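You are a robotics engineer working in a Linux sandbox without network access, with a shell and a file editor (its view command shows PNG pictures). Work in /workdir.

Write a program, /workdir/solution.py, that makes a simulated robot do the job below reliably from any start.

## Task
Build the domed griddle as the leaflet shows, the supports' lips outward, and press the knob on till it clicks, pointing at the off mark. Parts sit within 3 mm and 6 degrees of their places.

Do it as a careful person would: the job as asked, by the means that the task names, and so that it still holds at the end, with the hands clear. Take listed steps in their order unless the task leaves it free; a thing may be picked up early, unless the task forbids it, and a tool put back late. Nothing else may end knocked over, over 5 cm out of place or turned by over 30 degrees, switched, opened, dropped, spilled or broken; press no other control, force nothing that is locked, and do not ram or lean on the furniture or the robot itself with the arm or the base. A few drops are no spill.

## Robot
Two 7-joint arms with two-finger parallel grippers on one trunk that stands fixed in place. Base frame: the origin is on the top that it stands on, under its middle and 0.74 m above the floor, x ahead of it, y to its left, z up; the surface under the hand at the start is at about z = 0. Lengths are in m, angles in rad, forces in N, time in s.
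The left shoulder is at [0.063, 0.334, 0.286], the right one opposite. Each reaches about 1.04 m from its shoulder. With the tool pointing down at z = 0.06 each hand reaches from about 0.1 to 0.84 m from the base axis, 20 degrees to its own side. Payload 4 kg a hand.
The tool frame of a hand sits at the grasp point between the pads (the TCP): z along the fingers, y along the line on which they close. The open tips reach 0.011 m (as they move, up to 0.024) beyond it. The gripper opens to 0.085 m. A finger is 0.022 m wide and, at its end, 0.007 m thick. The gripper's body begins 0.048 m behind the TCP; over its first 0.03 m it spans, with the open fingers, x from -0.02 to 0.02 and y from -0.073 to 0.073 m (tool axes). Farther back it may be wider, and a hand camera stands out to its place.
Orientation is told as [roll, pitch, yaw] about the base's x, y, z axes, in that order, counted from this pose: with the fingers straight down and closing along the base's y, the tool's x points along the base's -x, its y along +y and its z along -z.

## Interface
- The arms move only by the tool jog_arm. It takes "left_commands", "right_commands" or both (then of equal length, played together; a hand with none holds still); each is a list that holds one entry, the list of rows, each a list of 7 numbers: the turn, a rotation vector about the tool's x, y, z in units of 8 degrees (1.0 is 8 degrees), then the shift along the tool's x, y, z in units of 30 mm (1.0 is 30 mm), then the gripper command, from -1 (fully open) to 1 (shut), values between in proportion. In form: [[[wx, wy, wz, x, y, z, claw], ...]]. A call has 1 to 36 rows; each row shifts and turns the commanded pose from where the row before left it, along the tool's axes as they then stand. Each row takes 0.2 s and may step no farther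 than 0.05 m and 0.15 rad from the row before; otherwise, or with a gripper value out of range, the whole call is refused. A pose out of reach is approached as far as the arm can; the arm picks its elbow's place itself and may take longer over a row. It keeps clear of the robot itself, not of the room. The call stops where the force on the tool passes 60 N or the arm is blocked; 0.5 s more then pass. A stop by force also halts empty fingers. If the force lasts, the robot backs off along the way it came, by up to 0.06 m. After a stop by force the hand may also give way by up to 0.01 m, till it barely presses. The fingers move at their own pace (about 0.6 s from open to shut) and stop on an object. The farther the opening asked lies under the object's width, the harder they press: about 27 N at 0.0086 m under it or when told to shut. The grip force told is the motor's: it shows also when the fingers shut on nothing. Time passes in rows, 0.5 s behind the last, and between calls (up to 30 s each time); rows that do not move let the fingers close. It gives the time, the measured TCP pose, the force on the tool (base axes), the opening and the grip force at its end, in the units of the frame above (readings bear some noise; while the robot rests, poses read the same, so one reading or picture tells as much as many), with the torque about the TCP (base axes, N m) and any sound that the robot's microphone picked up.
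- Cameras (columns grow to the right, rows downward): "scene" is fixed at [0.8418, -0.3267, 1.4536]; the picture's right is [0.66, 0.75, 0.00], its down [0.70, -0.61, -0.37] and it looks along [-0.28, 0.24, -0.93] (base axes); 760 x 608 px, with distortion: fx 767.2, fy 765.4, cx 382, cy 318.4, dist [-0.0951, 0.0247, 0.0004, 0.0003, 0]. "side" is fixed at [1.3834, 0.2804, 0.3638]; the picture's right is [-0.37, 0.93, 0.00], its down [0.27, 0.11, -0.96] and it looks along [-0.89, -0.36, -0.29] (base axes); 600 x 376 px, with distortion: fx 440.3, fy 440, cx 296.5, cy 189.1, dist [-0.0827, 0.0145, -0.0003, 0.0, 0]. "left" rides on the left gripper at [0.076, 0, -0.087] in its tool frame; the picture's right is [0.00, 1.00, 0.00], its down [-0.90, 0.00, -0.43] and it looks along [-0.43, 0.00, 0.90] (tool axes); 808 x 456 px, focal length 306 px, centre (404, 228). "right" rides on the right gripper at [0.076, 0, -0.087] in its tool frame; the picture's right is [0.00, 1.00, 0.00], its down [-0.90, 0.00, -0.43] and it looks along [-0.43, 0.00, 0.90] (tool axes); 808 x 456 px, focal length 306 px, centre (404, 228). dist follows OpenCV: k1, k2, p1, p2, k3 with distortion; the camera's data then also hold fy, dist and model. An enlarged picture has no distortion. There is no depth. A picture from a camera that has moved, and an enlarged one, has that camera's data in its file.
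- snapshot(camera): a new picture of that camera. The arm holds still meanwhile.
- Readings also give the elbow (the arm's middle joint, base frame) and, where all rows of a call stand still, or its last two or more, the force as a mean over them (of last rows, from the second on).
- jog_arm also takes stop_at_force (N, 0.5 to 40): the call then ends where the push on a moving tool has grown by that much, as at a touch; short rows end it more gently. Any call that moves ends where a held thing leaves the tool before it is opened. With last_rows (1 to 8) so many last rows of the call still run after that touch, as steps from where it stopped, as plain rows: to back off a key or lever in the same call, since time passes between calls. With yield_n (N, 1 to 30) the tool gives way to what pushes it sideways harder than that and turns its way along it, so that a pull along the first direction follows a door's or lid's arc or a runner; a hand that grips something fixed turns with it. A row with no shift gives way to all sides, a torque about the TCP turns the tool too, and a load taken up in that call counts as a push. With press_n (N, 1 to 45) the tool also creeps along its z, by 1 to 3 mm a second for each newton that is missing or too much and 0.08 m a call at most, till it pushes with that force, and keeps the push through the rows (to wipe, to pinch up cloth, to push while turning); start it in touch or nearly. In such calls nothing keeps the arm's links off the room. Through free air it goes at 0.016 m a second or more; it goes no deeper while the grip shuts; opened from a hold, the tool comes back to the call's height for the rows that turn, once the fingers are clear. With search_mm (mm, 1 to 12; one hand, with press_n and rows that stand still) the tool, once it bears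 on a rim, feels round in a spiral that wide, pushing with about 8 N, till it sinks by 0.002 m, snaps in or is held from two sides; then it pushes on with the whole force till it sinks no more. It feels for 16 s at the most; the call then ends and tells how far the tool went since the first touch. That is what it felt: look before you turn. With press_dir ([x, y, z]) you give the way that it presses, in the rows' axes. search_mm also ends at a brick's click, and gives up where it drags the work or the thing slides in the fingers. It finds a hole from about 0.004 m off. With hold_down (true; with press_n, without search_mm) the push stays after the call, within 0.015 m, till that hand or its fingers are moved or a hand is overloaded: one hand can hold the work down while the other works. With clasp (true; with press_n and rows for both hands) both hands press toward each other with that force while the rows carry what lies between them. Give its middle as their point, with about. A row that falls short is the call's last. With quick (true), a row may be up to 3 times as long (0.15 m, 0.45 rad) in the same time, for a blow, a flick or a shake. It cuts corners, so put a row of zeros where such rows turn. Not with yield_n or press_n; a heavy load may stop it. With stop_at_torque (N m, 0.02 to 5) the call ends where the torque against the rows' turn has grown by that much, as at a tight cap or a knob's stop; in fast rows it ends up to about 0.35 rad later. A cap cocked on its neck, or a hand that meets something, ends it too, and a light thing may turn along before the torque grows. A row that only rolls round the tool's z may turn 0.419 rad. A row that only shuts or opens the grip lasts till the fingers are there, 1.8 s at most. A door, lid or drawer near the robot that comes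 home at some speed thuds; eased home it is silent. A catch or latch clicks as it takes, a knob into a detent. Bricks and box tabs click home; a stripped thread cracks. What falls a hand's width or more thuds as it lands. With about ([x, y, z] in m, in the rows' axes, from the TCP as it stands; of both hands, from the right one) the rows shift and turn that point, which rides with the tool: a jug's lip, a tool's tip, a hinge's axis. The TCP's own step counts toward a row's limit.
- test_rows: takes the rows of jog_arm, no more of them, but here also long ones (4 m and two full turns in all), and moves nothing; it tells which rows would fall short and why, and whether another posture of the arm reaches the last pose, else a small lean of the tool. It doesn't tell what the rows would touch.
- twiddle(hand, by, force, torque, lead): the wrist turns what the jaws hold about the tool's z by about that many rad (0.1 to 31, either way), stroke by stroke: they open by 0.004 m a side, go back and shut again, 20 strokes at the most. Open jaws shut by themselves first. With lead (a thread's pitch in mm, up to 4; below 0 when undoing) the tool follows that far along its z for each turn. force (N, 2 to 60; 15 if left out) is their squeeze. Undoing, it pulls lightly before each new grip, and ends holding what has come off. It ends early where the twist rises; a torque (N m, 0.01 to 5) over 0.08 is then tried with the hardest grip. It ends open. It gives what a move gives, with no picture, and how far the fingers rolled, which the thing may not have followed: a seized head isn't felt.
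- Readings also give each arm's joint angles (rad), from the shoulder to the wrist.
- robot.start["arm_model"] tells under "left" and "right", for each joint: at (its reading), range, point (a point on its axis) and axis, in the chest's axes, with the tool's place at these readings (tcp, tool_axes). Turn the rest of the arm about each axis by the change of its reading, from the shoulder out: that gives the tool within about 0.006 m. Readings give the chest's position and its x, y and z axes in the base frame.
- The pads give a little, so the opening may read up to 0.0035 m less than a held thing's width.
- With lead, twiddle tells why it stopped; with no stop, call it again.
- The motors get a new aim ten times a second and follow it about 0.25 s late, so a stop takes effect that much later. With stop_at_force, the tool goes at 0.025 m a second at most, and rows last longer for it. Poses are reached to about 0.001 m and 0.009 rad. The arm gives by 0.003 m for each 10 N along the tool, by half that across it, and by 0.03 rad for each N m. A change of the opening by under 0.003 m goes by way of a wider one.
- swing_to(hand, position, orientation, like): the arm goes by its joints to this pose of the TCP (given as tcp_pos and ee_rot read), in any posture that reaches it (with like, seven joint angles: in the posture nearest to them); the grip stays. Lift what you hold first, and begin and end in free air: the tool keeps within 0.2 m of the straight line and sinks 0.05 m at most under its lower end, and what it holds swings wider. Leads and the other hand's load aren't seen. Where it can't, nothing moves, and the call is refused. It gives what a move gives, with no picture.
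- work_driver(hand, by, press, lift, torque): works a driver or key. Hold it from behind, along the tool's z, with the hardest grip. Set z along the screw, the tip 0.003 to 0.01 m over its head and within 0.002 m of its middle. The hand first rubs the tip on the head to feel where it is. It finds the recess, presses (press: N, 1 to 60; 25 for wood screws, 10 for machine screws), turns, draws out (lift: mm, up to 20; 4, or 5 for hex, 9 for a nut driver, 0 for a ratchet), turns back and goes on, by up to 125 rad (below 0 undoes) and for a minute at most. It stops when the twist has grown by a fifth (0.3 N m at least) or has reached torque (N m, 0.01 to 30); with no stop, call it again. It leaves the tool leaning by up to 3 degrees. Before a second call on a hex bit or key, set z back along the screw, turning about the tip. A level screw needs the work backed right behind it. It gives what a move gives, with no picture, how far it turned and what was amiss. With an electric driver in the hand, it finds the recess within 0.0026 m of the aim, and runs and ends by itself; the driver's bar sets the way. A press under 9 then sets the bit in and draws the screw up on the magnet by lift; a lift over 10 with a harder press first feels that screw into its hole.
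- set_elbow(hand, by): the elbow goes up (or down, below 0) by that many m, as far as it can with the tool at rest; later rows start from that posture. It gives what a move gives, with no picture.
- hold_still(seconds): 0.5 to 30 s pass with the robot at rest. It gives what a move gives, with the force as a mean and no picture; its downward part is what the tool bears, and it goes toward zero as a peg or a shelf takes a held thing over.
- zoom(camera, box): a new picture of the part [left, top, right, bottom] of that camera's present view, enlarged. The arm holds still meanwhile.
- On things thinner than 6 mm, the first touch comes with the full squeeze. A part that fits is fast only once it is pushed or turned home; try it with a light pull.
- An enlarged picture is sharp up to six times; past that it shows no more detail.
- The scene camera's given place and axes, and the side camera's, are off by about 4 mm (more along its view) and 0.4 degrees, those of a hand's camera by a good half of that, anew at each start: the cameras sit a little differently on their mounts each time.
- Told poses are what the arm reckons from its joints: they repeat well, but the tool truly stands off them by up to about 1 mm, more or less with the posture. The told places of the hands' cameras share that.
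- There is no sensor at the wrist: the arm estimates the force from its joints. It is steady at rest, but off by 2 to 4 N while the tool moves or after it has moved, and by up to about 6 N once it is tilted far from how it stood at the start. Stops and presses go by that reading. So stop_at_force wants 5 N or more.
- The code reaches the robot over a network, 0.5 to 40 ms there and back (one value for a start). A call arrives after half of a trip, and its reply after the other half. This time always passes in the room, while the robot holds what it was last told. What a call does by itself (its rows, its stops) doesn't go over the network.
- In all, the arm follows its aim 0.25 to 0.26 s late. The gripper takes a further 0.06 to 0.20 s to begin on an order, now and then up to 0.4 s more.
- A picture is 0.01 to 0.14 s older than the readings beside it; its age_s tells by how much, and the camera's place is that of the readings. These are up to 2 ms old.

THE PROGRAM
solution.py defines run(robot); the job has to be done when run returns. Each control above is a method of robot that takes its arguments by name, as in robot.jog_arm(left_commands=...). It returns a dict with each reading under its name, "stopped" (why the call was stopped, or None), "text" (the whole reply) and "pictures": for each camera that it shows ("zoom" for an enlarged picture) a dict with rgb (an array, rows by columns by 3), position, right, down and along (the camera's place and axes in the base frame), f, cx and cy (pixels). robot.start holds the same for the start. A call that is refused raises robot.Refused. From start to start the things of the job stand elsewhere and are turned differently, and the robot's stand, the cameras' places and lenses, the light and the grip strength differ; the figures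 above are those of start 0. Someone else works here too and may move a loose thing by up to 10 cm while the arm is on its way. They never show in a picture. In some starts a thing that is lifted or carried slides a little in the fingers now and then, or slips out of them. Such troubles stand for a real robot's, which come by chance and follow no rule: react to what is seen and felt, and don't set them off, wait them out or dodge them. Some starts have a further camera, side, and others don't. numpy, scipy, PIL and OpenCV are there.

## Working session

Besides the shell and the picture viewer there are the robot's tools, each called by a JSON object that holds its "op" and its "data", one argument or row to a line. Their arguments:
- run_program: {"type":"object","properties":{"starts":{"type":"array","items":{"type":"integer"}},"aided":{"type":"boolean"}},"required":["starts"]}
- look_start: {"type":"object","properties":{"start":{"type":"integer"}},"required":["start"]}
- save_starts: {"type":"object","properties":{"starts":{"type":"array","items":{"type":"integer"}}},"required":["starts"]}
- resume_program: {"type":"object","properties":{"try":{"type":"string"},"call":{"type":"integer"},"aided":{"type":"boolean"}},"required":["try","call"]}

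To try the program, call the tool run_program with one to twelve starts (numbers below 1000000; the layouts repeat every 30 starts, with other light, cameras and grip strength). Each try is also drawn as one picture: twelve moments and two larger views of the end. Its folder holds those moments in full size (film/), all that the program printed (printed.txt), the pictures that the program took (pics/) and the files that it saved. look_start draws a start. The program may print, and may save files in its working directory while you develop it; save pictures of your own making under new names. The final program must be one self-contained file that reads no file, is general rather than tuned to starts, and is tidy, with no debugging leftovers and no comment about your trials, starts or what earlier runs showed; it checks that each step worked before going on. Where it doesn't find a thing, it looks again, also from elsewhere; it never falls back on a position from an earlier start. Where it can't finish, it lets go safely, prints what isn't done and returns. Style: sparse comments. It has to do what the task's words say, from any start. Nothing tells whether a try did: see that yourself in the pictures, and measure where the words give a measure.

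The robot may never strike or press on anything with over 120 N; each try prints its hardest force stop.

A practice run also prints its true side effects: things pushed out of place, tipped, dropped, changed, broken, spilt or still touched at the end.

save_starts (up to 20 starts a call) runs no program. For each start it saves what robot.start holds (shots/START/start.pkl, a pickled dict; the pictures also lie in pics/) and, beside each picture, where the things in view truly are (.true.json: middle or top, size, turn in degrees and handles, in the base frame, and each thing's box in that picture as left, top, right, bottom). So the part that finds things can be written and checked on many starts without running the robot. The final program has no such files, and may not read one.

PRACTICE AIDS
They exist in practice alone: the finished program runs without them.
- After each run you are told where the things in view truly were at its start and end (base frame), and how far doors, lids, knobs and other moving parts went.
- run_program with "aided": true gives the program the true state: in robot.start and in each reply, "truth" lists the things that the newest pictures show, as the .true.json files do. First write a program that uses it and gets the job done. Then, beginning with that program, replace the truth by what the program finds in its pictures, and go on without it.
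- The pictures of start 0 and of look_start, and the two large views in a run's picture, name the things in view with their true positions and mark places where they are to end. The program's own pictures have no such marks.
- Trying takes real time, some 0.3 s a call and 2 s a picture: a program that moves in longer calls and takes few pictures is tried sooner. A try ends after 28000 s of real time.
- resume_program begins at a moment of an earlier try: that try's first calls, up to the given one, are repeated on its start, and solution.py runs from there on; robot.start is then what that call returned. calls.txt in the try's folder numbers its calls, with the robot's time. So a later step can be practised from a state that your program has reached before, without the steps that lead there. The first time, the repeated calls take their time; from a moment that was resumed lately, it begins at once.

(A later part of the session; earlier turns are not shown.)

```bash
cd /workdir && cat src/e_find.py src/f_arm.py src/g_room.py
```

```text
# ---------------------------------------------------------------- finding things by colour

# Mean and spread of red over green, blue over green and brightness (logarithms), counted from the table's.
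COLOURS = {
    "blue": ((0.0, 0.0, -0.1), (0.06, 0.06, 0.45)),
    "pale": ((0.17, -0.16, 0.1), (0.06, 0.07, 0.3)),
    "dark": ((0.18, -0.16, -1.0), (0.08, 0.09, 0.3)),
    "red": ((0.9, -0.15, -0.9), (0.25, 0.12, 0.4)),
    "brass": ((0.4, -1.05, -0.35), (0.12, 0.25, 0.45)),
    "wood": ((0.42, -0.48, -0.2), (0.08, 0.1, 0.35)),
}


def tints(rgb):
    red, green, blue = cv2.split(np.log(cv2.GaussianBlur(rgb, (3, 3), 0).astype("f4") + 8))
    return cv2.merge([red - green, blue - green, green])


def table_tint(view):
    """The table's tint in a wide picture, or None if too little of it shows."""
    seen = tints(view.rgb)[::3, ::3][view.clear[::3, ::3] > 0]
    seen = seen[seen[:, 2] > np.percentile(seen[:, 2], 90) - 0.9]
    blue = seen[:, 1] - seen[:, 0]
    low, high = np.percentile(blue, [8, 96])
    return np.median(seen[blue > high - 0.13], 0) if high - low > 0.25 else None


def sort_colours(view, table):
    """Gives each pixel a vote from -1 to 1 for each colour."""
    tint = tints(view.rgb) - table
    odds = [1 / (1 + (((tint - np.float32(mean)) / np.float32(spread)) ** 2).sum(-1) / 6) ** 4
            for mean, spread in COLOURS.values()]
    total = sum(odds) + 1e-12
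    view.colours = {name: 2 * p / total - 1 for name, p in zip(COLOURS, odds)}


def votes(views, colour, points):
    """The views' joint vote for that colour at the points; 0 where none sees them."""
    total, weights = 0, 0.03
    for view in views:
        pixels = view.project(points)
        weight = view.holds(pixels) * sample(view.clear, pixels) * unit(view.eye - points)[..., 2].clip(0) ** 3
        total, weights = total + weight * sample(view.colours[colour], pixels), weights + weight
    return np.float32(total / weights)


def patch(xs, ys, z, counts=(5, 5)):
    return corners(np.linspace(*xs, counts[0]), np.linspace(*ys, counts[1]), [z])


def border(half, z, count=8):
    return np.vstack([patch((-half[0], half[0]), (-half[1], half[1]), z, c) for c in ((count, 2), (2, count))])


def round_probes(colour, inner, outer, z):
    return [(colour, 0.55, circle(inner, z, 12)), (colour, -0.3, circle(outer, z, 16)),
            ("blue", 0.15, circle(outer, z, 16))]


# For each kind: the turn after which it looks the same, and level patches as (colour, weight, points).
PROBES = {
    "table": (PI, [("blue", 0.25, border(TABLE_HALF - 0.012, 0, 16)), ("blue", 0.15, border(TABLE_HALF - 0.06, 0)),
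                   ("blue", -0.3, border(TABLE_HALF + 0.012, 0, 16)), ("blue", -0.3, border(TABLE_HALF + 0.06, 0))]),
    "leaflet": (2 * PI, [("pale", 0.25, patch((-0.2, 0.2), (-0.088, -0.088), 0.018, (12, 1))),
                         ("blue", -0.25, patch((-0.2, 0.2), (-0.06, -0.06), 0.066, (12, 1))),
                         ("blue", -0.15, patch((-0.2, 0.2), (-0.02, -0.02), 0.135, (12, 1))),
                         ("blue", 0.15, patch((-0.2, 0.2), (-0.115, -0.115), 0, (12, 1))),
                         ("blue", 0.2, patch((-0.225, 0.225), (-0.095, -0.06), 0.03, (2, 4)))]),
    "base": (2 * PI, [("pale", 0.3, patch((-0.104, 0.104), (-0.062, 0.128), PLATE, (6, 6))),
                      ("dark", 0.25, patch((-0.09, 0.09), (-0.126, -0.086), PLATE, (8, 3))),
                      ("dark", 0.15, np.array([apply(T, 0.008 * X) for T in SOCKETS]) + 0.05 * Z),
                      ("blue", 0.3, border(PLATE_HALF + 0.022, 0.02))]),
    "dome": (PI, [("dark", 0.45, circle(0.085, 0.025, 16)), ("blue", 0.25, circle(0.122, 0.005, 16)),
                  ("wood", 0.3, patch((-0.13, 0.13), (-0.026, 0.026), 0.025, (2, 5)))]),
    "rack": (PI, [("wood", 0.65, patch((-0.072, 0.072), (-0.01, 0.01), 0.016, (10, 2))),
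                  ("wood", -0.35, border((0.092, 0.03), 0.016))]),
    "body": (0, round_probes("pale", 0.021, 0.04, 0.028)),
    "ring": (0, round_probes("brass", 0.021, 0.038, 0.02)),
    "cap": (0, round_probes("dark", 0.021, 0.038, 0.015)),
    "knob": (0, round_probes("dark", 0.009, 0.026, 0.017)),
    "support": (0, [("red", 1.0, circle(0.004, 0.025, 8))]),
}


def scan(kind, views, centre, half, cell, allowed=None, count=1):
    """The likeliest poses of a thing in a square round centre, as (score, pose), the best first."""
    period, probes = PROBES[kind]
    size = max(np.linalg.norm(points[:, :2], axis=1).max() for _, _, points in probes)
    pad, n = int(size / cell) + 2, 2 * int(half / cell) + 1
    steps = (np.arange(n + 2 * pad) - n // 2 - pad) * cell
    grid = np.stack(np.meshgrid(centre[0] + steps, centre[1] + steps, [0]), -1)[:, :, 0]
    maps = {}
    for colour, _, points in probes:
        if (colour, points[0, 2]) not in maps:
            maps[colour, points[0, 2]] = votes(views, colour, grid + points[0, 2] * Z)
    grid = grid[pad:-pad, pad:-pad]
    best, best_yaw = np.full((n, n), -1, "f4"), np.zeros((n, n))
    for yaw in np.linspace(0, period, int(period * size / cell / 1.5) + 1, endpoint=False):
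        score = np.zeros((n, n), "f4")
        for colour, weight, points in probes:
            image = maps[colour, points[0, 2]]
            cells = np.round(points @ turn(-yaw * Z) / cell).astype(int) + pad
            score += weight / len(points) * sum(image[j:j + n, i:i + n] for i, j, _ in cells)
        if allowed:
            score[~allowed(grid, yaw)] = -1
        best_yaw[score > best] = yaw
        best = np.maximum(best, score)
    best = cv2.GaussianBlur(best, (3, 3), 0.6)
    found = []
    for _ in range(count):
        at = np.unravel_index(best.argmax(), best.shape)
        found.append((float(best[at]), frame(grid[at], yaw=best_yaw[at])))
        best[np.linalg.norm(grid - grid[at], axis=-1) < max(size, 0.032)] = -1
    return found


# ---------------------------------------------------------------- small parts from close by

PAINT = {"body": "pale", "ring": "brass", "cap": "dark", "knob": "dark", "support": "red"}
LEVEL = (0.004, 0.004, 0.0003, 0.002, 0.002, 0.03)
RESTING = (0.003, 0.003, 0.0004, 0.01, 0.01, 0.2)
SEATED = (0.002, 0.002, 0.0004, 0.03, 0.03, 0.1)
HELD = (0.003, 0.003, 0.003, 0.02, 0.02, 0.02)
LEANING = (0.003, 0.003, 0.004, 0.2, 0.2, 0.2)
# The ways in which each part can lie, as turns in degrees.
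ROLLS = {
    "body": (0 * X, 90 * X, 180 * X, 56 * X),
    "ring": (0 * X, 90 * X, 180 * X),
    "cap": (0 * X, 90 * X, 180 * X),
    "knob": (0 * X, 90 * X, 180 * X),
    "support": (0 * X, 90 * X, -90 * X, 90 * Y, -90 * Y),
}
# The turns in which a disc, or a support, can lean on something.
LEANS = (tuple(angle * X for angle in (20, 40, 70, 110, 140, 160)),
         tuple(angle * axis for angle in (25, 50, 70, 110, 130) for axis in (X, -X, Y, -Y)))


class Sighting(SimpleNamespace):
    """A pose, with the shares of colour and of edges that speak for it."""

    def __bool__(self):
        return bool(self.edges > 0.35 and self.colour > -0.65 and max(self.colour, 0) + 2.5 * self.edges > 1.4)


def rests(kind, at, roll, step):
    """The part, rolled, lying on a level with its middle over the point; turned round in steps of degrees."""
    shape, R = SHAPES[kind], turn(np.radians(roll))
    middle = shape.middle * [kind != "body", 1, 1]
    lying = frame(np.r_[-(R @ middle)[:2], -(shape.vertices @ R[2]).min()], R)
    return [frame(at, yaw=np.radians(yaw)) @ lying for yaw in range(0, 360, step)]


class Matcher:
    """Lays a part's outline and edges over a shrunk view, to see where they agree with it."""

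    def __init__(self, kind, view, at, within):
        self.kind, self.shape, self.view = kind, SHAPES[kind], view
        self.shrink = max(1, round(view.scale(at) / 1300))
        self.scale = view.scale(at) / self.shrink
        self.pad = round((within + 0.1) * self.scale)
        small = [cv2.resize(image, None, fx=1 / self.shrink, fy=1 / self.shrink, interpolation=cv2.INTER_AREA)
                 for image in (view.colours[PAINT[kind]] * view.clear, view.smooth(0.5 + 0.5 * self.shrink))]
        dx, dy = (cv2.Sobel(small[1], -1, *order, scale=1 / 8) for order in ((1, 0), (0, 1)))
        power = (dx**2 + dy**2).sum(-1)
        self.vote, self.lines = np.pad(small[0], self.pad), []
        for angle in np.arange(8) * PI / 8:
            across = ((dx * np.float32(np.cos(angle)) + dy * np.float32(np.sin(angle))) ** 2).sum(-1)
            lines = (across / (power + 1e-9)) ** 4 * power / (power + 0.025**2)
            self.lines.append(np.pad(cv2.GaussianBlur(lines, (0, 0), 0.8), self.pad))

    def slide(self, T, within):
        """The best place for the pose within that distance on its level: score, colour share, pose."""
        view, shape, reach = self.view, self.shape, round(within * self.scale)
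        pixels = (view.project(apply(T, shape.vertices)) + 0.5) / self.shrink - 0.5
        low, high = np.int32(pixels.min(0)) - 4, np.int32(pixels.max(0)) + 5
        (left, top), (right, bottom) = low + self.pad - reach, high + self.pad + reach
        _, pixels, normals = edge_samples(shape, T, view)
        if min(left, top) < 0 or right > self.vote.shape[1] or bottom > self.vote.shape[0] or len(pixels) < 25:
            return -1.0, 0.0, T
        stamp = view.draw(np.zeros((high - low)[::-1], "f4"), [apply(T, s) for s in shape.solids], 1, self.shrink, low)
        rim = cv2.dilate(stamp, np.ones((5, 5))) - stamp
        colour = cv2.matchTemplate(self.vote[top:bottom, left:right], stamp - 0.4 * rim, cv2.TM_CCORR) - 0.4 * rim.sum()
        cells = np.round((pixels + 0.5) / self.shrink - 0.5).astype(int) + self.pad - reach
        ways = np.round(np.arctan2(normals[:, 1], normals[:, 0]) * 8 / PI).astype(int) % 8
        n = 2 * reach + 1
        edges = sum(self.lines[k][j:j + n, i:i + n] for (i, j), k in zip(cells, ways))
        size = (shape.radius * self.scale) ** 2
        score = (edges - 0.25 * len(cells)) / len(shape.points) + (0.5 if self.kind == "support" else 0.06) * colour / size
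        j, i = np.unravel_index(score.argmax(), score.shape)
        middle = apply(T, shape.middle)
        moved = view.on_level(view.project(middle) + np.array([i - reach, j - reach]) * self.shrink, middle[2])
        return score[j, i], colour[j, i] / stamp.sum(), shifted(T, moved - middle)


def identify(kind, views, poses, within, spread=RESTING, intrusion=lambda T: 0):
    """The best of the poses, each slid over the last view and then fitted to all of them.

    intrusion(T) tells how deep the part would be in other things.
    """
    shape, tried, best = SHAPES[kind], [], Sighting(score=-9, colour=0, edges=0, pose=poses[0])
    matchers = [Matcher(kind, view, apply(poses[0], shape.middle), within) for view in views]

    def score(T):
        return sum(matcher.slide(T, 0.001)[0] for matcher in matchers) + 0.02 * (T[2, 2] > 0.9)

    for _, _, T in sorted((matchers[-1].slide(T, within) for T in poses), key=lambda f: -f[0] - 0.02 * f[2][2, 2]):
        fresh = len(tried) < (7 if kind == "support" else 4) and all(apart(T, U)[1] > 0.5 for U in tried)
        if fresh and intrusion(T) < 0.003 + spread[2]:
            tried.append(T)
            T = fit_pose(shape, matchers[-1].slide(T, 0.003)[2], views, spread, COARSE[2:])[0]
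            if kind in ("body", "knob"):
                spun = [U for yaw in np.radians(range(0, 360, 5)) if intrusion(U := T @ frame(yaw=yaw)) < 0.003]
                T = max(spun, key=lambda U: matchers[-1].slide(U, 0)[0], default=T)
            T, share = fit_pose(shape, T, views, spread, FINE)
            if score(T) > best.score and intrusion(T) < 0.003:
                best = Sighting(score=score(T), colour=matchers[-1].slide(T, 0)[1], edges=share, pose=T)
    return best


# ---------------------------------------------------------------- arms


def spin(axis, angles):
    """Rotations about y (axis 1) or z (axis 2) for an array of angles."""
    R = np.zeros((*np.shape(angles), 3, 3))
    a, b = (2, 0) if axis == 1 else (0, 1)
    R[..., axis, axis] = 1
    R[..., a, a] = R[..., b, b] = np.cos(angles)
    R[..., b, a] = np.sin(angles)
    R[..., a, b] = -R[..., b, a]
    return R


class Arm:
    """Kinematics of one arm; joint angles come as rows of seven."""

    AXES = (2, 1, 2, 1, 2, 1, 2)
    FLANGE = np.diag([-1.0, -1.0, 1.0])

    def __init__(self, model, chest):
        T, points, signs = frame(chest), [], []
        for point, axis, at in zip(np.array(model["point"]), np.array(model["axis"]), model["at"]):
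            points.append(apply(T, point))
            signs.append(np.sign((T[:3, :3] @ axis).sum()))
            R = turn(-at * unit(axis))
            T = T @ frame(point - R @ point, R)
        points = np.array(points + [apply(T, model["tcp"])])
        self.sign, self.foot, self.steps = np.array(signs), points[0], np.diff(points, axis=0)
        self.low, self.high = np.array(model["range"]).T
        self.shoulder = np.r_[points[0, :2], points[1, 2]]
        self.upper, self.fore, self.hand = np.diff(points[[1, 3, 5, 7], 2])
        self.shunned = []

    def chain(self, q):
        """The joints' places and axes, and the tool's pose."""
        angles = np.atleast_2d(q) * self.sign
        R, p, places, axes = np.eye(3), np.tile(self.foot, (len(angles), 1)), [], []
        for i, axis in enumerate(self.AXES):
            R = R @ spin(axis, angles[:, i])
            places.append(p)
            axes.append(R[:, :, axis] * self.sign[i])
            p = p + R @ self.steps[i]
        T = np.tile(np.eye(4), (len(angles), 1, 1))
        T[:, :3, :3], T[:, :3, 3] = R @ self.FLANGE, p
        return np.stack(places, 1), np.stack(axes, 1), T

    def tool(self, q):
        return self.chain(q)[2][0]

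    def slack(self, q):
        return np.minimum(q - self.low, self.high - q).min(-1)

    def solve(self, q, T, rounds=5):
        """The postures nearest to q that bring the tool to the poses T, and whether they do."""
        for left in range(rounds, -1, -1):
            places, axes, now = self.chain(q)
            twist = Rotation.from_matrix(T[:, :3, :3] @ now[:, :3, :3].transpose(0, 2, 1)).as_rotvec()
            miss = np.c_[T[:, :3, 3] - now[:, :3, 3], 0.3 * twist]
            if left:
                J = np.concatenate([np.cross(axes, now[:, None, :3, 3] - places), 0.3 * axes], 2)
                gain = np.linalg.solve(J.transpose(0, 2, 1) @ J + 1e-4 * np.eye(6), miss[..., None])
                q = q + (J @ gain)[..., 0].clip(-0.4, 0.4)
        return q, (np.linalg.norm(miss, axis=1) < 0.0005) & (self.slack(q) > 0.05)

    def postures(self, T, swivels=(0, 0.35, -0.35, 0.75, -0.75, 1.15, -1.15)):
        """Elbow-up postures for the poses T; returns them with the index of the pose that each reaches."""
        index, swivel, flip = np.array(list(itertools.product(range(len(T)), swivels, (0, 1)))).T
        index = index.astype(int)
        reach = T[index, :3, 3] - self.hand * T[index, :3, 2] - self.shoulder
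        span, ahead = np.linalg.norm(reach, axis=1), unit(reach)
        bend = np.arccos(((span**2 - self.upper**2 - self.fore**2) / (2 * self.upper * self.fore)).clip(-1, 1))
        lift = np.arctan2(self.fore * np.sin(bend), self.upper + self.fore * np.cos(bend))[:, None]
        up = unit(Z - ahead[:, 2:] * ahead)
        out = np.cos(swivel)[:, None] * up + np.sin(swivel)[:, None] * np.cross(ahead, up)
        upper = np.cos(lift) * ahead + np.sin(lift) * out
        back = (upper[:, :2] * ahead[:, :2]).sum(1) < 0
        a1 = np.arctan2(upper[:, 1], upper[:, 0]) + PI * back
        a2 = np.arccos(upper[:, 2]) * np.where(back, -1, 1)
        R = spin(2, a1) @ spin(1, a2)
        fore = ((reach - self.upper * upper)[:, None] @ R)[:, 0]
        a3 = np.arctan2(fore[:, 1], fore[:, 0])
        M = (R @ spin(2, a3) @ spin(1, bend)).transpose(0, 2, 1) @ T[index, :3, :3] @ self.FLANGE
        a5 = np.arctan2(M[:, 1, 2], M[:, 0, 2]) + PI * flip
        a6 = np.arccos(M[:, 2, 2].clip(-1, 1)) * (1 - 2 * flip)
        a7 = np.arctan2(M[:, 2, 1], -M[:, 2, 0]) + PI * flip
        q = wrap(np.c_[a1, a2, a3, bend, a5, a6, a7]) * self.sign
        keep = (self.slack(q) > 0) & (np.abs(q[:, 4]) < 2.0)
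        if not keep.any():
            return q[keep], index[keep]
        q, reached = self.solve(q[keep], T[index[keep]], 4)
        return q[reached], index[keep][reached]

    def strain(self, q):
        """How awkward a posture is: twisted links, joints near their ends, a stretched elbow, or like a failed one."""
        cramped = (0.35 - np.minimum(q - self.low, self.high - q)).clip(0).sum(-1)
        failed = sum(np.exp(-((q - p) ** 2).sum(-1)) for p in self.shunned)
        return 0.25 * q[..., 2] ** 2 + 0.15 * q[..., 4] ** 2 + 3 * cramped + 2 * (0.6 - q[..., 3]).clip(0) + 1.5 * failed

    def balls(self, places):
        """Centres and radii of balls that cover the links from the shoulder to the wrist."""
        runs = ((1, 3, 7, 0.058), (3, 5, 6, 0.055), (5, 6, 3, 0.048))
        centres = [places[:, a] + (places[:, b] - places[:, a]) * k / n for a, b, n, _ in runs for k in range(n)]
        return np.stack(centres, 1), np.array([r for _, _, n, r in runs for _ in range(n)])


# ---------------------------------------------------------------- the room, and ways through it

FLOOR, CEILING = 0.07, 0.25
LEVERS = np.array([0.8, 0.8, 0.5, 0.6, 0.3, 0.3, 0.1])
BERTHS = {"base": 0.0012, "leaflet": 0.005, "trunk": 0.005, "column": 0.006, "rack": 0.0025}


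class Thing:
    def __init__(self, kind, pose):
        self.kind, self.pose, self.shape = kind, pose, SHAPES[kind]
        self.seat, self.seen, self.trail = None, False, []

    @property
    def middle(self):
        return apply(self.pose, self.shape.middle)

    @property
    def top(self):
        return apply(self.pose, self.shape.vertices)[:, 2].max()

    @property
    def berth(self):
        return BERTHS.get(self.kind, 0.003 if self.seat is None else 0.0015)

    def distance(self, points):
        return self.shape.distance(apply(inv(self.pose), points))


def spacing(one, other):
    """The least distance between two sets of balls, for each row of them."""
    (a, ra), (b, rb) = [(centres[..., radii > 0.003, :], radii[radii > 0.003]) for centres, radii in (one, other)]
    squares = (a**2).sum(-1)[..., None] + (b**2).sum(-1)[..., None, :] - 2 * a @ np.swapaxes(b, -1, -2)
    return (np.sqrt(squares.clip(0)) - ra[:, None] - rb).min((-1, -2))


def other(hand):
    return HANDS[hand == "left"]


class Room:
    """What is known of the surroundings. Leeway is distance over berth: under 1 is too close."""

    def __init__(self, rig):
        self.rig, self.arms, self.table, self.walls = rig, rig.arms, None, []
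        self.columns = {hand: Thing("column", frame(arm.shoulder * [1, 1, 0])) for hand, arm in self.arms.items()}
        self.things = [Thing("trunk", frame()), *self.columns.values()]
        self.random = np.random.default_rng(0)

    def all(self, kind):
        return [thing for thing in self.things if thing.kind == kind]

    def loose(self, *kinds):
        return [thing for thing in self.things if thing.kind in kinds and thing.seat is None]

    def free_seats(self, kind):
        return [seat for seat in SEATS[kind] if not any(thing.seat is seat for thing in self.things)]

    def one(self, kind):
        return next(iter(self.all(kind)), None)

    def set_walls(self):
        """A wall backs the table behind the leaflet; others may stand a little off its ends."""
        leaflet = self.one("leaflet")
        back = np.sign(apply(inv(self.table), leaflet.middle)[1] if leaflet else -inv(self.table)[1, 3])
        for way, distance in ((back * Y, TABLE_HALF[1] + 0.015), (X, TABLE_HALF[0] + 0.15), (-X, TABLE_HALF[0] + 0.15)):
            way = self.table[:3, :3] @ way
            self.walls.append((way, way @ self.table[:3, 3] + distance))

    def inland(self, points):
        """How far inside the table's edge the points are."""
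        return (TABLE_HALF - np.abs(apply(inv(self.table), points)[..., :2])).min(-1)

    def leeway(self, centres, radii, skip=()):
        radii = np.broadcast_to(radii, centres.shape[:-1])
        ratio = ((centres[..., 2] - radii) / 0.0012).clip(max=6)
        for way, distance in self.walls:
            ratio = np.minimum(ratio, (distance - centres @ way - radii) / 0.015)
        for thing in self.things:
            if thing not in skip:
                local, shape = apply(inv(thing.pose), centres), thing.shape
                near = (np.abs(local - shape.middle) - shape.half).max(-1) < radii + 6 * thing.berth
                ratio[near] = np.minimum(ratio[near], (shape.distance(local[near]) - radii[near]) / thing.berth)
        return ratio.min(-1)

    def hand_leeway(self, tools, gap, skip=(), margin=0.0):
        centres, radii = hand_balls(gap)
        return self.leeway(apply_each(tools, centres), radii + margin, skip)

    def link_leeway(self, hand, q, margin=0.0):
        """The leeway of the arm's links, and of the whole arm from the other one when that stands upright."""
        centres, radii = self.balls(hand, q)
        upright = self.arms[other(hand)].shoulder + np.outer([0, 0.06, 0.12, 0.18], Z), np.full(4, 0.058)
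        return np.min([self.leeway(centres[:, 2:9], radii[2:9] + margin, [self.columns[hand]]),
                       self.leeway(centres[:, 9:16], radii[9:16] + margin + 0.005),
                       spacing((centres, radii), upright) / 0.04], 0)

    def balls(self, hand, q=None, gap=None):
        """Balls that cover the arm, its hand and what that holds."""
        arm = self.arms[hand]
        places, _, tools = arm.chain(self.rig.joints(hand) if q is None else q)
        (links, link_radii), (centres, radii) = arm.balls(places), hand_balls(gap or self.rig.gap(hand))
        load = self.rig.held[hand]
        if load:
            tips = load.thing.shape.vertices[(load.thing.shape.vertices @ BALL.T).argmax(0)]
            centres, radii = np.vstack([centres, apply(load.grip, tips)]), np.r_[radii, np.full(len(tips), 0.0035)]
        return np.concatenate([links, apply_each(tools, centres)], 1), np.r_[link_radii, radii]

    def arms_apart(self, hand, q):
        """The distance from this arm in the postures q to the other one as it stands."""
        return spacing(self.balls(hand, q), self.balls(other(hand)))

    def travel_leeway(self, hand, q):
        """The leeway with the wider margins for swinging; a load is to stay low and over the table."""
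        centres, radii = self.balls(hand, q)
        ratios = [self.leeway(centres[:, 2:9], radii[2:9] + 0.01, [self.columns[hand]]),
                  self.leeway(centres[:, 9:], radii[9:] + 0.012),
                  1 + ((centres[..., 2] - radii).min(1) - FLOOR) / 0.01,
                  spacing((centres, radii), self.balls(other(hand))) / 0.035]
        if self.rig.held[hand]:
            ratios += [self.inland(centres[:, -1]) / 0.08, 1 + (CEILING - centres[:, -1, 2]) / 0.05]
        return np.min(ratios, 0)

    def route(self, hand, goal):
        """Postures, joined by straight lines of the joints, that lead to goal; None if there is no way."""
        arm, start = self.arms[hand], self.rig.joints(hand)
        ends = self.travel_leeway(hand, np.array([start, goal])).clip(max=1) - 0.15

        def free(a, b):
            steps = np.linspace(a, b, int(np.abs(b - a) @ LEVERS / 0.02) + 3)
            for q in (steps[::6], steps):
                need = np.minimum(*(end + 8 * np.abs(q - p) @ LEVERS for end, p in zip(ends, (start, goal))))
                if (self.travel_leeway(hand, q) < need.clip(max=0.85)).any():
                    return False
            return True

        def length(a, b):
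            return np.abs(a - b).max(-1) + np.abs(a - b) @ LEVERS

        def extended(tree, q):
            paths = tree[:1] + sorted(tree[1:], key=lambda path: length(path[-1], q))[:1]
            return next((path + [q] for path in paths if free(path[-1], q)), None)

        if ends[1] < 0.35:
            return None
        if free(start, goal):
            return [goal]
        trees = [[start]], [[goal]]
        for wide in (0.15, 0.3, 0.45, 0.6, 0.8, 1.0):
            via = start + self.random.uniform(0, 1, (400, 1)) * (goal - start) + self.random.normal(0, wide, (400, 7))
            for end in (start, goal):
                lifted = np.array([raised(arm.tool(end), h) for h in (0.05, 0.1, 0.2, 0.3)])
                via = np.vstack([via, arm.solve(np.tile(end, (4, 1)), lifted, 8)[0]])
            via = via[(arm.slack(via) > 0.1) & (via[:, 3] > 0.3) & (np.abs(via[:, 5]) > 0.15)]
            via = via[self.travel_leeway(hand, via) > 1]
            for q in via[np.argsort(length(start, via) + length(via, goal))[:40]]:
                there, back = (extended(tree, q) for tree in trees)
                if there and back:
                    return there[1:] + back[-2::-1]
                for tree, path in zip(trees, (there, back)):
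                    tree += [path] if path else []
        return None

    def parking(self, hand, way, stay):
        """A posture that keeps this arm away from the other one's postures, most of all from those in stay."""
        arm, now = self.arms[hand], self.rig.joints(hand)
        grid = itertools.product(np.linspace(-1.6, 1.6, 13), (-0.7, -0.35, 0, 0.35), [0], (0.6, 1.0, 1.4, 1.8), [0],
                                 (1.0, 1.5, 1.85), [np.clip(now[6] * arm.sign[6], -2.6, 2.6)])
        q = np.array(list(grid)) * arm.sign
        centres, radii = self.balls(hand, q)
        leeway = np.minimum(self.link_leeway(hand, q), self.leeway(centres[:, 16:], radii[16:] + 0.03))
        passing, staying = (np.clip([spacing((centres, radii), self.balls(other(hand), p)) for p in postures], -0.03, 0.15)
                            for postures in (way, stay))
        cost = (arm.strain(q) + 0.3 * np.abs(q - now).max(1) + 2 / leeway.clip(0.1) + centres[..., 2].max(1)
                - 10 * passing.mean(0) - 15 * staying.min(0))
        return q[np.argmin(cost + 100 * (leeway < 1.2))]

    def lookouts(self, hand, point, distance):
        """Postures from which the hand's camera sees the point, with their costs."""
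        arm = self.arms[hand]
        aim = CAMERA_AT + distance * CAMERA_AXES @ unit(np.array([0, -0.1, 1]))
        tilts = np.repeat([0, 0.3, -0.3, 0.6, -0.6, 0.9], 18)
        tools = np.array([frame(point, yaw=k * PI / 9) @ frame(axes=TOOL_DOWN @ turn(Y * tilt)) @ frame(-aim)
                          for k, tilt in enumerate(tilts)])
        around = point + circle(0.025, 0.005, 4)
        tall = [thing for thing in self.things if thing.kind in ("trunk", "column", "leaflet")]
        hidden = np.array([sum(t.shape.hides(apply(inv(t.pose), eye), apply(inv(t.pose), around)).sum() for t in tall)
                           for eye in apply_each(tools, CAMERA_AT[None])[:, 0]])
        q, index = arm.postures(tools)
        centres, radii = self.balls(hand, q)
        leeway = np.minimum(self.link_leeway(hand, q, 0.01), self.leeway(centres[:, 16:], radii[16:] + 0.012))
        keep = (leeway > 1) & ((centres[..., 2] - radii).min(1) > FLOOR)
        cost = (arm.strain(q) + 2 / leeway.clip(0.1) + 2 * tilts[index] ** 2 + hidden[index]
                + 0.15 * np.abs(q - self.rig.joints(hand)).max(1))
        order = np.argsort(cost[keep])
        return q[keep][order], cost[keep][order]
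```

```bash
cd /workdir && cat src/h_grips.py src/i_dome.py src/j_rig.py src/k_worker.py
```

```text
# ---------------------------------------------------------------- gripping the small parts

# Widths across the part's y and x, height of the grip's middle, how far the tips go past it, their lowest place.
GRIPS = {
    "body": (0.0518, 0.0518, 0.024, 0.005, 0.018),
    "ring": (0.0554, 0.0554, 0.0155, 0.006, 0.003),
    "cap": (0.0556, 0.0556, 0.0125, 0.0035, 0.004),
    "knob": (0.033, 0.033, 0.011, 0.006, 0.004),
    "support": (0.0132, 0.0218, 0.03, 0.007, 0.0145),
}
# A support can also be pinched end to end, beside its lip or on it: the widths and the grips' middles.
ENDWAYS = ((0.0407, np.array([-0.003, 0, 0.02035])), (0.0517, np.array([0.0078, 0, 0.02585])))
# The lean (degrees) at which an overturned part is set down: the discs then tip upright, the knob lies on its side.
TIPPED = {"body": 70, "ring": 72, "cap": 76, "knob": 90, "support": 90}


def pinches(kind, tight):
    """Ways to pinch a part: a turn that brings y onto the closing line, the width and the grip's middle."""
    across_y, across_x, height = GRIPS[kind][:3]
    heights, step = ([height, 0.017, 0.037][:1 + 2 * tight], 90) if kind == "support" else ([height], 15)
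    ways = [(turn(Z * np.radians(yaw)), across_x if yaw % 180 else across_y, h * Z)
            for yaw in range(0, 360, step) for h in heights]
    if tight and kind == "support":
        ways += [(turn(X * side * PI / 2), width, middle) for side in (1, -1) for width, middle in ENDWAYS]
    return ways


def grips(thing, goal, tight=False):
    """Poses of the tool on the part that suit both its place and the goal; in a tight spot also poorer ones."""
    bite, lowest = GRIPS[thing.kind][3:]
    offsets = corners(np.linspace(-0.009, 0.009, 19), [0], np.arange(bite, -0.001, -0.0005))
    aims = corners((0, -0.008, 0.008), [0], (bite, 0.002)) if tight else [bite * Z]
    misses = 100 * np.linalg.norm((offsets[:, None] - aims) * [0.5, 0, 1], axis=2)
    ups, found = np.array([thing.pose[2, :3], goal[2, :3]]), []
    grounds = np.where(ups[:, 2] > 0.9, lowest, (thing.shape.vertices @ ups.T).min(0) + 0.002)
    grounds = np.maximum(grounds, [0.002 - thing.pose[2, 3], 0.002 - goal[2, 3]])
    for (R, width, middle), tilt in itertools.product(pinches(thing.kind, tight), range(-180, 180, 10)):
        axes = R @ turn(Y * np.radians(tilt)) @ TOOL_DOWN
        leans, slants = np.arccos((-ups @ axes[:, 2]).clip(-1, 1)), np.abs(ups @ axes[:, :2])
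        if leans.max() > 1.25 or slants[:, 1].max() > 0.6:
            continue
        tips = middle + offsets @ axes.T
        clear = (tips @ ups.T - slants @ [0.011, width / 2] >= grounds).all(1)
        centres, radii = hand_balls(width + 0.003)
        for k in set(np.where(clear[:, None], misses, np.inf).argmin(0)) if clear.any() else ():
            tool = frame(tips[k] - tip_of(width) * axes[:, 2], axes)
            if (thing.shape.distance(apply(tool, centres)) - radii).min() > 0.001:
                cost = (leans**2).sum() + 3 * slants[:, 1].sum() + misses[k, 0]
                found.append(Plan(tool=tool, width=width, opening=width + (0.008 if tight else 0.013), cost=cost))
    return found


def backed_off(tools, height):
    """The tool poses lifted straight, and from there up and back till the TCP is that high."""
    near = raised(tools, 0.03)
    way = Z - tools[..., :3, 2]
    return near, shifted(near, way / way[..., 2:] * (height - near[..., 2:3, 3]).clip(0.02))


def approaches(room, hand, tools, gap, height, skip, least=1.0):
    """For each tool pose: the cost of going there from above, and the posture to start from."""
    arm, cost, start = room.arms[hand], np.full(len(tools), np.inf), np.zeros((len(tools), 7))
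    near, far = backed_off(tools, height)
    leeway = np.min([room.hand_leeway(T, gap, skip) for T in (tools, (tools + near) / 2, near, (near + far) / 2)]
                    + [room.hand_leeway(far, gap, skip, 0.01)], 0)
    fits = np.flatnonzero(leeway > least)
    q, index = arm.postures(tools[fits]) if len(fits) else ([], [])
    if len(q):
        index = fits[index]
        above, reached = arm.solve(q, far[index], 6)
        links = np.minimum(room.link_leeway(hand, q), room.link_leeway(hand, above, 0.007))
        total = (np.maximum(arm.strain(q), arm.strain(above)) + 2 / links.clip(0.1) + 2 / leeway[index]
                 + 0.1 * np.abs(above - room.rig.joints(hand)).max(1))
        for k in np.argsort(-total):
            if reached[k] and links[k] > least and above[k, 3] > 0.3:
                cost[index[k]], start[index[k]] = total[k], above[k]
    return cost, start


def beneath(room, thing):
    """The part itself and those that it is to lie on."""
    return [thing] + [t for t in room.things if thing.kind in ROUND and t.seat is not None]


def turns_of(kind, place):
    """The poses in which a part of that kind fills the place."""
    step = 15 if kind in ROUND else 180 if kind == "dome" else 360
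    return [place @ frame(yaw=yaw) for yaw in np.radians(range(0, 360, step))]


def picks(room, thing, pose, options, hands, least=1.0):
    """Those of the grips that one of the hands can take on the part in that pose, the best first."""
    found = []
    for hand, opening in itertools.product(hands, {grip.opening for grip in options}):
        group = [grip for grip in options if grip.opening == opening]
        costs, starts = approaches(room, hand, pose @ [grip.tool for grip in group], opening, 0.115, [thing], least)
        found += [Plan(**{**vars(grip), "cost": grip.cost + cost}, thing=thing, hand=hand, start=start)
                  for grip, cost, start in zip(group, costs, starts) if np.isfinite(cost)]
    return sorted(found, key=lambda pick: pick.cost)


def plan_move(room, thing, goals, hands=HANDS, least=1.0):
    """The best hand and grip for taking a part from where it is to one of the goals (all leaning alike), or None."""
    best, skip = None, beneath(room, thing)
    options = grips(thing, goals[0], least < 1) if goals else []
    for pick in picks(room, thing, thing.pose, options, hands, least)[:80]:
        if best and pick.cost + 0.7 > best.cost:
            break
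        costs, _ = approaches(room, pick.hand, np.array(goals) @ pick.tool, pick.width + 0.008, 0.15, skip)
        pick.cost, pick.goal = pick.cost + costs.min(), goals[costs.argmin()]
        if pick.cost < (best.cost if best else np.inf):
            best = pick
    return best


def open_spots(room, thing):
    """Three points on the table with room round them, the handiest first."""
    points = corners(np.arange(0.15, 0.8, 0.025), np.arange(-0.8, 0.8, 0.025), [0])
    clear = np.min([t.distance(points + 0.012 * Z) for t in room.things if t is not thing] + [room.inland(points)], 0)
    reach = np.linalg.norm(points[:, None] - [arm.shoulder for arm in room.arms.values()], axis=2).min(1)
    cost = (sum(0.4 * np.linalg.norm(points - t.middle, axis=1) for t in (thing, room.one("base")))
            + sum(np.linalg.norm(points - place, axis=1) < 0.1 for place in thing.trail)
            + np.abs(reach - 0.55) - 5 * clear.clip(max=0.11))
    spots = []
    for k in np.argsort(cost):
        if len(spots) < 3 and clear[k] > 0.06 and all(np.linalg.norm(points[k] - spot) > 0.12 for spot in spots):
            spots.append(points[k])
    return spots


def resting_places(room, thing, roll):
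    """Poses in open spots for the part rolled that way; a lying one is to be easy to stand up from them."""
    places = [T for spot in open_spots(room, thing) for T in rests(thing.kind, spot, roll, 45)]
    if not places or abs(places[0][2, 2]) > 0.2:
        return places
    options = sorted(grips(Thing(thing.kind, places[0]), frame()), key=lambda grip: grip.cost)[:4]
    costs = [min((pick.cost for pick in picks(room, thing, T, options, HANDS)), default=99) for T in places]
    return [T for T, cost in zip(places, costs) if cost < min(costs) + 1.5]


def plan_aside(room, thing, hands=HANDS):
    """A move to an open spot of the table that leaves the part as near to upright as one grip can."""
    sides = circle(TIPPED[thing.kind], 0, 4 if thing.kind == "support" else 12) if thing.pose[2, 2] < -0.5 else []
    as_it_is = [np.degrees(turn_vector(thing.pose[:3, :3]))]
    for rolls, least in (([0 * X], 1), (sides, 1), (as_it_is, 1), (as_it_is, 0.55), (as_it_is, 0.25)):
        plans = [plan_move(room, thing, resting_places(room, thing, roll), hands, least) for roll in rolls]
        if any(plans):
            return min(filter(None, plans), key=lambda plan: plan.cost)
    return None


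# ---------------------------------------------------------------- gripping the dome

CARRY = 0.115


def handle_grips(side):
    """Poses of the tool on one handle, pinching its ends or its middle, each with the opening to come with."""
    found = []
    for yaw, tilt in itertools.product(range(0, 360, 90), range(-60, 61, 15)):
        axes = turn(Z * np.radians(yaw)) @ turn(Y * np.radians(tilt)) @ TOOL_DOWN
        width, opening = (0.018, 0.032) if yaw % 180 else (0.068, 0.085)
        tool = frame(HANDLE * [side, 1, 1] + (0.011 - tip_of(width)) * axes[:, 2], axes)
        centres, radii = hand_balls(opening)
        if (SHAPES["dome"].distance(apply(tool, centres)) - radii).min() > 0.003:
            found.append(Plan(tool=tool, width=width, opening=opening, cost=np.radians(tilt) ** 2))
    return found


def follow(room, hand, dome, side, path):
    """The ways, the best first, in which this hand can hold that handle along the dome's path."""
    arm, options = room.arms[hand], handle_grips(side)
    tools = np.array([grip.tool for grip in options])
    near, far = backed_off(path[0] @ tools, path[0][2, 3] + 0.12)
    stages = np.array([far, near, *(T @ tools for T in path), *backed_off(path[-1] @ tools, path[-1][2, 3] + 0.1)])
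    spare = np.array([room.hand_leeway(stages[:, k], grip.opening, [dome]).min() for k, grip in enumerate(options)])
    q, index = arm.postures(far)
    track, strain, leeway = [], 0, spare[index]
    for T in stages if len(q) else ():
        q, reached = arm.solve(q, T[index], 4)
        track.append(q)
        strain = np.maximum(strain, arm.strain(q))
        leeway = np.minimum(leeway, room.link_leeway(hand, q) * (reached & (q[:, 3] > 0.3) & (arm.slack(q) > 0.12)))
    ways = [Plan(**{**vars(options[i]), "cost": options[i].cost + strain[k] + 3 / leeway[k]}, track=np.array(track)[:, k])
            for k, i in enumerate(index) if leeway[k] > 1]
    return sorted(ways, key=lambda way: way.cost)


def plan_carry(room, dome, start, goals):
    """The best pair of grips for carrying the dome from start to one of the goals, or None."""
    best = None
    for goal, side in itertools.product(goals, (1, -1)):
        height = max(CARRY, start[2, 3] + 0.04)
        lifted, above = raised(start, height - start[2, 3]), raised(goal, height - goal[2, 3])
        aloft = np.array([lifted] + line(lifted, above, 0.05, 0.2))
        path = [start, *line(start, lifted)[:-1], *aloft, goal]
        if room.leeway(apply_each(aloft, dome.shape.points[::8]), 0.005, [dome]).min() < 1:
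            continue
        lefts = follow(room, "left", dome, side, path)[:40]
        rights = follow(room, "right", dome, -side, path)[:40] if lefts else []
        for hand, way in [("left", way) for way in lefts] + [("right", way) for way in rights]:
            way.balls = room.balls(hand, way.track[::2], way.opening)
        for left, right in sorted(itertools.product(lefts, rights), key=lambda pair: pair[0].cost + pair[1].cost)[:300]:
            cost = left.cost + right.cost + 0.2 * apart(start, goal)[1]
            if best and cost > best.cost:
                break
            room_between = spacing(left.balls, right.balls).min()
            cost += 25 * max(0, 0.1 - room_between)
            if room_between > 0.04 and (not best or cost < best.cost):
                best = Plan(grips={"left": left, "right": right}, path=[lifted, above], goal=goal, cost=cost)
    return best


def plan_drag(room, dome, goals):
    """How one hand can slide the dome to where two can carry it from, or None."""
    shoulders = np.array([room.arms[hand].shoulder for hand in HANDS])

    def stretch(T):
        handles = apply(T, [HANDLE, HANDLE * [-1, 1, 1]])
        return min(np.linalg.norm(h - shoulders, axis=1).max() for h in (handles, handles[::-1]))

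    steps = np.linspace(-0.2, 0.2, 11)
    places = [shifted(dome.pose @ frame(yaw=a), by) for by in corners(steps, steps, [0]) for a in np.radians(range(-90, 91, 15))]
    places.sort(key=lambda T: max(stretch(T), 0.7) + np.dot(apart(T, dome.pose), (0.25, 0.02))
                + 0.03 * min(apart(T, goal)[1] for goal in goals))
    tried = []
    for T in places:
        path = [dome.pose] + line(dome.pose, T, 0.03, 0.15)
        if len(tried) > 15 or room.inland(T[:3, 3]) < 0.11 or any(np.dot(apart(T, U), (1, 0.15)) < 0.07 for U in tried):
            continue
        leeway = room.leeway(apply_each(raised(np.array(path), 0.012), dome.shape.points[::4]), 0.004, [dome])
        if leeway.min() < min(leeway[0], 4):
            continue
        tried.append(T)
        if plan_carry(room, dome, T, goals):
            ways = [(way.cost + 2 * (way.width < 0.03), hand, way)
                    for hand in HANDS for side in (1, -1) for way in follow(room, hand, dome, side, path)]
            if ways:
                cost, hand, way = min(ways, key=lambda w: w[0])
                return Plan(grips={hand: way}, path=[raised(dome.pose, 0.003), raised(T, 0.003)], goal=T, cost=cost)
    return None
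# ---------------------------------------------------------------- the robot


class Rig:
    """The robot's controls and cameras, spoken to in poses."""

    def __init__(self, robot):
        self.robot, self.state = robot, robot.start
        self.arms = {hand: Arm(self.state["arm_model"][hand], self.state["chest position"]) for hand in HANDS}
        self.lenses = {hand: View(self.state["pictures"][hand]) for hand in HANDS}
        self.claws, self.held = dict.fromkeys(HANDS, -1.0), dict.fromkeys(HANDS)
        self.aims = {hand: self.tool(hand) for hand in HANDS}
        self.fixes, self.tints, self.heard = {}, {}, ""

    def tool(self, hand):
        axes = Rotation.from_euler("xyz", self.state[hand + "_ee_rot"]).as_matrix() @ TOOL_DOWN
        return frame(self.state[hand + "_tcp_pos"], axes)

    def joints(self, hand):
        return np.array(self.state[hand + "_joint angles"], float)

    def gap(self, hand):
        return float(np.clip(self.state[hand + "_finger_gap"], 0, 0.085))

    def loads(self):
        return {hand: load for hand, load in self.held.items() if load}

    def call(self, control, **arguments):
        """Works a control; returns why it stopped, if it did."""
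        try:
            self.state = getattr(self.robot, control)(**arguments)
        except self.robot.Refused as refusal:
            raise Refusal(f"{control} was refused: {refusal}") from None
        self.heard += str(self.state.get("heard", ""))
        for hand, load in self.loads().items():
            if self.gap(hand) < 0.0025:
                self.held[hand], self.aims = None, {hand: self.tool(hand) for hand in HANDS}
                raise Slip(f"the {load.thing.kind} slipped out of the fingers", self.tool(hand)[:3, 3])
        return self.state["stopped"]

    def commands(self, paths):
        rows = {}
        for hand, poses in paths.items():
            steps = [inv(A) @ B for A, B in zip([self.aims[hand], *poses], poses)]
            rows[hand] = [np.r_[np.degrees(turn_vector(S[:3, :3])) / 8, S[:3, 3] / 0.03, self.claws[hand]] for S in steps]
        return {hand + "_commands": [np.array(rows[hand]).tolist()] for hand in rows}

    def reaches(self, paths):
        return "fall short" not in self.robot.test_rows(**self.commands(paths))["text"]

    def jog(self, paths, **options):
        """Takes each hand through its poses, one a row; returns why it stopped, if it did."""
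        for first in range(0, len(next(iter(paths.values()))), 36):
            chunks = {hand: poses[first:first + 36] for hand, poses in paths.items()}
            stopped = self.call("jog_arm", **self.commands(chunks), **options)
            for hand, poses in chunks.items():
                distance, angle = apart(poses[-1], self.tool(hand))
                astray = stopped or "press_n" in options or distance > 0.004 or angle > 0.03
                self.aims[hand] = self.tool(hand) if astray else poses[-1]
            if stopped:
                return stopped
        return None

    def move_together(self, ways, stride=0.04, rest=0, **options):
        """Takes each hand along straight lines through its poses, all in step."""
        paths = {hand: [self.aims[hand]] for hand in ways}
        for goals in zip(*ways.values()):
            count = max(len(line(path[-1], goal, stride)) for path, goal in zip(paths.values(), goals))
            for path, goal in zip(paths.values(), goals):
                path += [between(path[-1], goal, (k + 1) / count) for k in range(count)]
        return self.jog({hand: path[1:] + path[-1:] * rest for hand, path in paths.items()}, **options)

    def move(self, hand, *poses, **options):
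        return self.move_together({hand: poses}, **options)

    def press(self, hand, force, **options):
        self.jog({hand: [self.aims[hand]] * 6}, press_n=force, press_dir=(-self.tool(hand)[2, :3]).tolist(), **options)

    def settle(self, hand, T):
        """Brings the tool onto T, and corrects the aim where the arm stays off it."""
        for _ in range(3):
            if self.move(hand, T, stride=0.01, rest=2):
                raise Trouble("the hand met something")
            distance, angle = apart(self.tool(hand), T)
            if distance < 0.0006 and angle < 0.012:
                return
            self.aims[hand] = between(T, self.tool(hand), 0.7)

    def fingers(self, gaps):
        """Opens each hand to its gap; 0 shuts it."""
        self.claws.update({hand: float(np.clip(1 - gap / 0.0425, -1, 1)) for hand, gap in gaps.items()})
        if self.move_together({hand: () for hand in gaps}, rest=1):
            self.move_together({hand: () for hand in gaps}, rest=1)

    def swing(self, hand, goal):
        """Goes to a posture along the straight line of the joints, in legs short enough to stay on it."""
        arm, start = self.arms[hand], self.joints(hand)
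        way = arm.chain(np.linspace(start, goal, 12))[2][:, :3, 3]
        bulge = np.linalg.norm(way - np.linspace(way[0], way[-1], 12), axis=1).max()
        if bulge > 0.14 or way[:, 2].min() < min(way[0, 2], way[-1, 2]) - 0.03:
            self.swing(hand, (start + goal) / 2)
            self.swing(hand, goal)
        elif np.abs(goal - start).max() > 0.01:
            T = arm.tool(goal)
            stopped = self.call("swing_to", hand=hand, position=T[:3, 3].tolist(), like=goal.tolist(),
                                orientation=Rotation.from_matrix(T[:3, :3] @ TOOL_DOWN).as_euler("xyz").tolist())
            self.aims[hand] = self.tool(hand)
            if stopped:
                arm.shunned.append(goal)
                raise Trouble(stopped)

    def view(self, camera, picture, wide=True):
        """The picture as a view, with the arms blanked out and the colours sorted."""
        view = View(picture, self.fixes.get(camera), self.tool(camera) if camera in HANDS else None)
        solids = []
        for hand, arm in self.arms.items():
            centres, radii = arm.balls(arm.chain(self.joints(hand))[0])
            solids += [c + 1.15 * r * BALL for c, r in zip(centres[0], radii)]
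            if hand == camera:
                solids += [apply(view.tool, s) for s in hand_outline(self.gap(hand))]
            else:
                centres, radii = hand_balls(self.gap(hand))
                solids += [c + (r + 0.012) * BALL for c, r in zip(apply(self.tool(hand), centres), radii)]
        view.draw(view.clear, solids, 0)
        tint = table_tint(view) if wide else None
        if tint is not None:
            self.tints[camera] = tint
        if camera in self.tints:
            sort_colours(view, self.tints[camera])
        else:
            view.colours = dict.fromkeys(COLOURS, np.zeros(view.clear.shape, "f4"))
        return view

    def snapshot(self, camera):
        return self.view(camera, self.robot.snapshot(camera=camera)["pictures"][camera])

    def zoom(self, hand, points, margin):
        """An enlarged view that takes in the points with that margin (m) round them."""
        lens = self.lenses[hand]
        lens.pose = self.tool(hand) @ frame(CAMERA_AT, CAMERA_AXES) @ self.fixes.get(hand, np.eye(4))
        pixels = lens.project(np.vstack([points + margin * way for way in BALL]))
        low, high = pixels.min(0), pixels.max(0)
        size = lens.size * np.clip(((high - low) / lens.size).max(), 1 / 6, 1)
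        corner = np.clip((low + high - size) / 2, 0, lens.size - size)
        box = [int(v) for v in (*corner, *(corner + size))]
        return self.view(hand, self.robot.zoom(camera=hand, box=box)["pictures"]["zoom"], wide=False)


# ---------------------------------------------------------------- getting about


class Mover:
    """Moves the arms about the room."""

    def __init__(self, robot):
        self.rig = Rig(robot)
        self.room = Room(self.rig)

    def travel(self, hand, goal):
        """Takes the arm to a posture; False if there is no way."""
        rig, arm = self.rig, self.rig.arms[hand]
        for _ in range(4):
            route = self.room.route(hand, goal)
            if route is None:
                break
            try:
                for q in route:
                    rig.swing(hand, q)
                    if q is not goal and np.abs(np.subtract(*arm.chain([q, rig.joints(hand)])[0])).max() > 0.02:
                        break
                else:
                    return True
            except Refusal:
                break
        arm.shunned.append(goal)
        return False

    def park(self, hand, way, stay):
        """Takes the arm out of the other one's postures: those on its way, and most of all those of its stay."""
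        for _ in range(3):
            goal = self.room.parking(hand, way, stay)
            if np.abs(goal - self.rig.joints(hand)).max() < 0.2 or self.travel(hand, goal):
                return True
        return False

    def reach(self, hand, goal, *later):
        """Like travel, with the other arm making way, also for the postures that are to follow."""
        room, idle, stay = self.room, other(hand), np.array([goal, *later])
        way = np.linspace(self.rig.joints(hand), goal, 6)
        if room.arms_apart(hand, way[1:]).min() < 0.06 or room.arms_apart(hand, stay).min() < 0.1:
            if not self.park(idle, way, stay) and not self.rig.held[hand]:
                self.park(hand, *[self.rig.joints(idle)[None]] * 2)
                self.park(idle, np.linspace(self.rig.joints(hand), goal, 6), stay)
        return self.travel(hand, goal)

    def go(self, hand, goal, *later):
        if not self.reach(hand, goal, *later):
            raise Trouble(f"the {hand} arm has no free way")

    def visit(self, point, distance, hands=HANDS, unlike=()):
        """Brings a hand's camera to bear on the point, from another side than the given views; returns that hand."""
        options = []
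        for hand in hands:
            q, cost = self.room.lookouts(hand, point, distance)
            axes = self.rig.arms[hand].chain(q)[2][:, :3, 0]
            cost = cost + sum(2 * (axes @ view.tool[:3, 0] - 0.1).clip(0) for view in unlike)
            options += [(c, hand, posture) for c, posture in zip(cost, q)]
        for _, hand, q in sorted(options, key=lambda option: option[0])[:40:10]:
            if self.reach(hand, q):
                return hand
        raise Trouble("a place can't be looked at")
```

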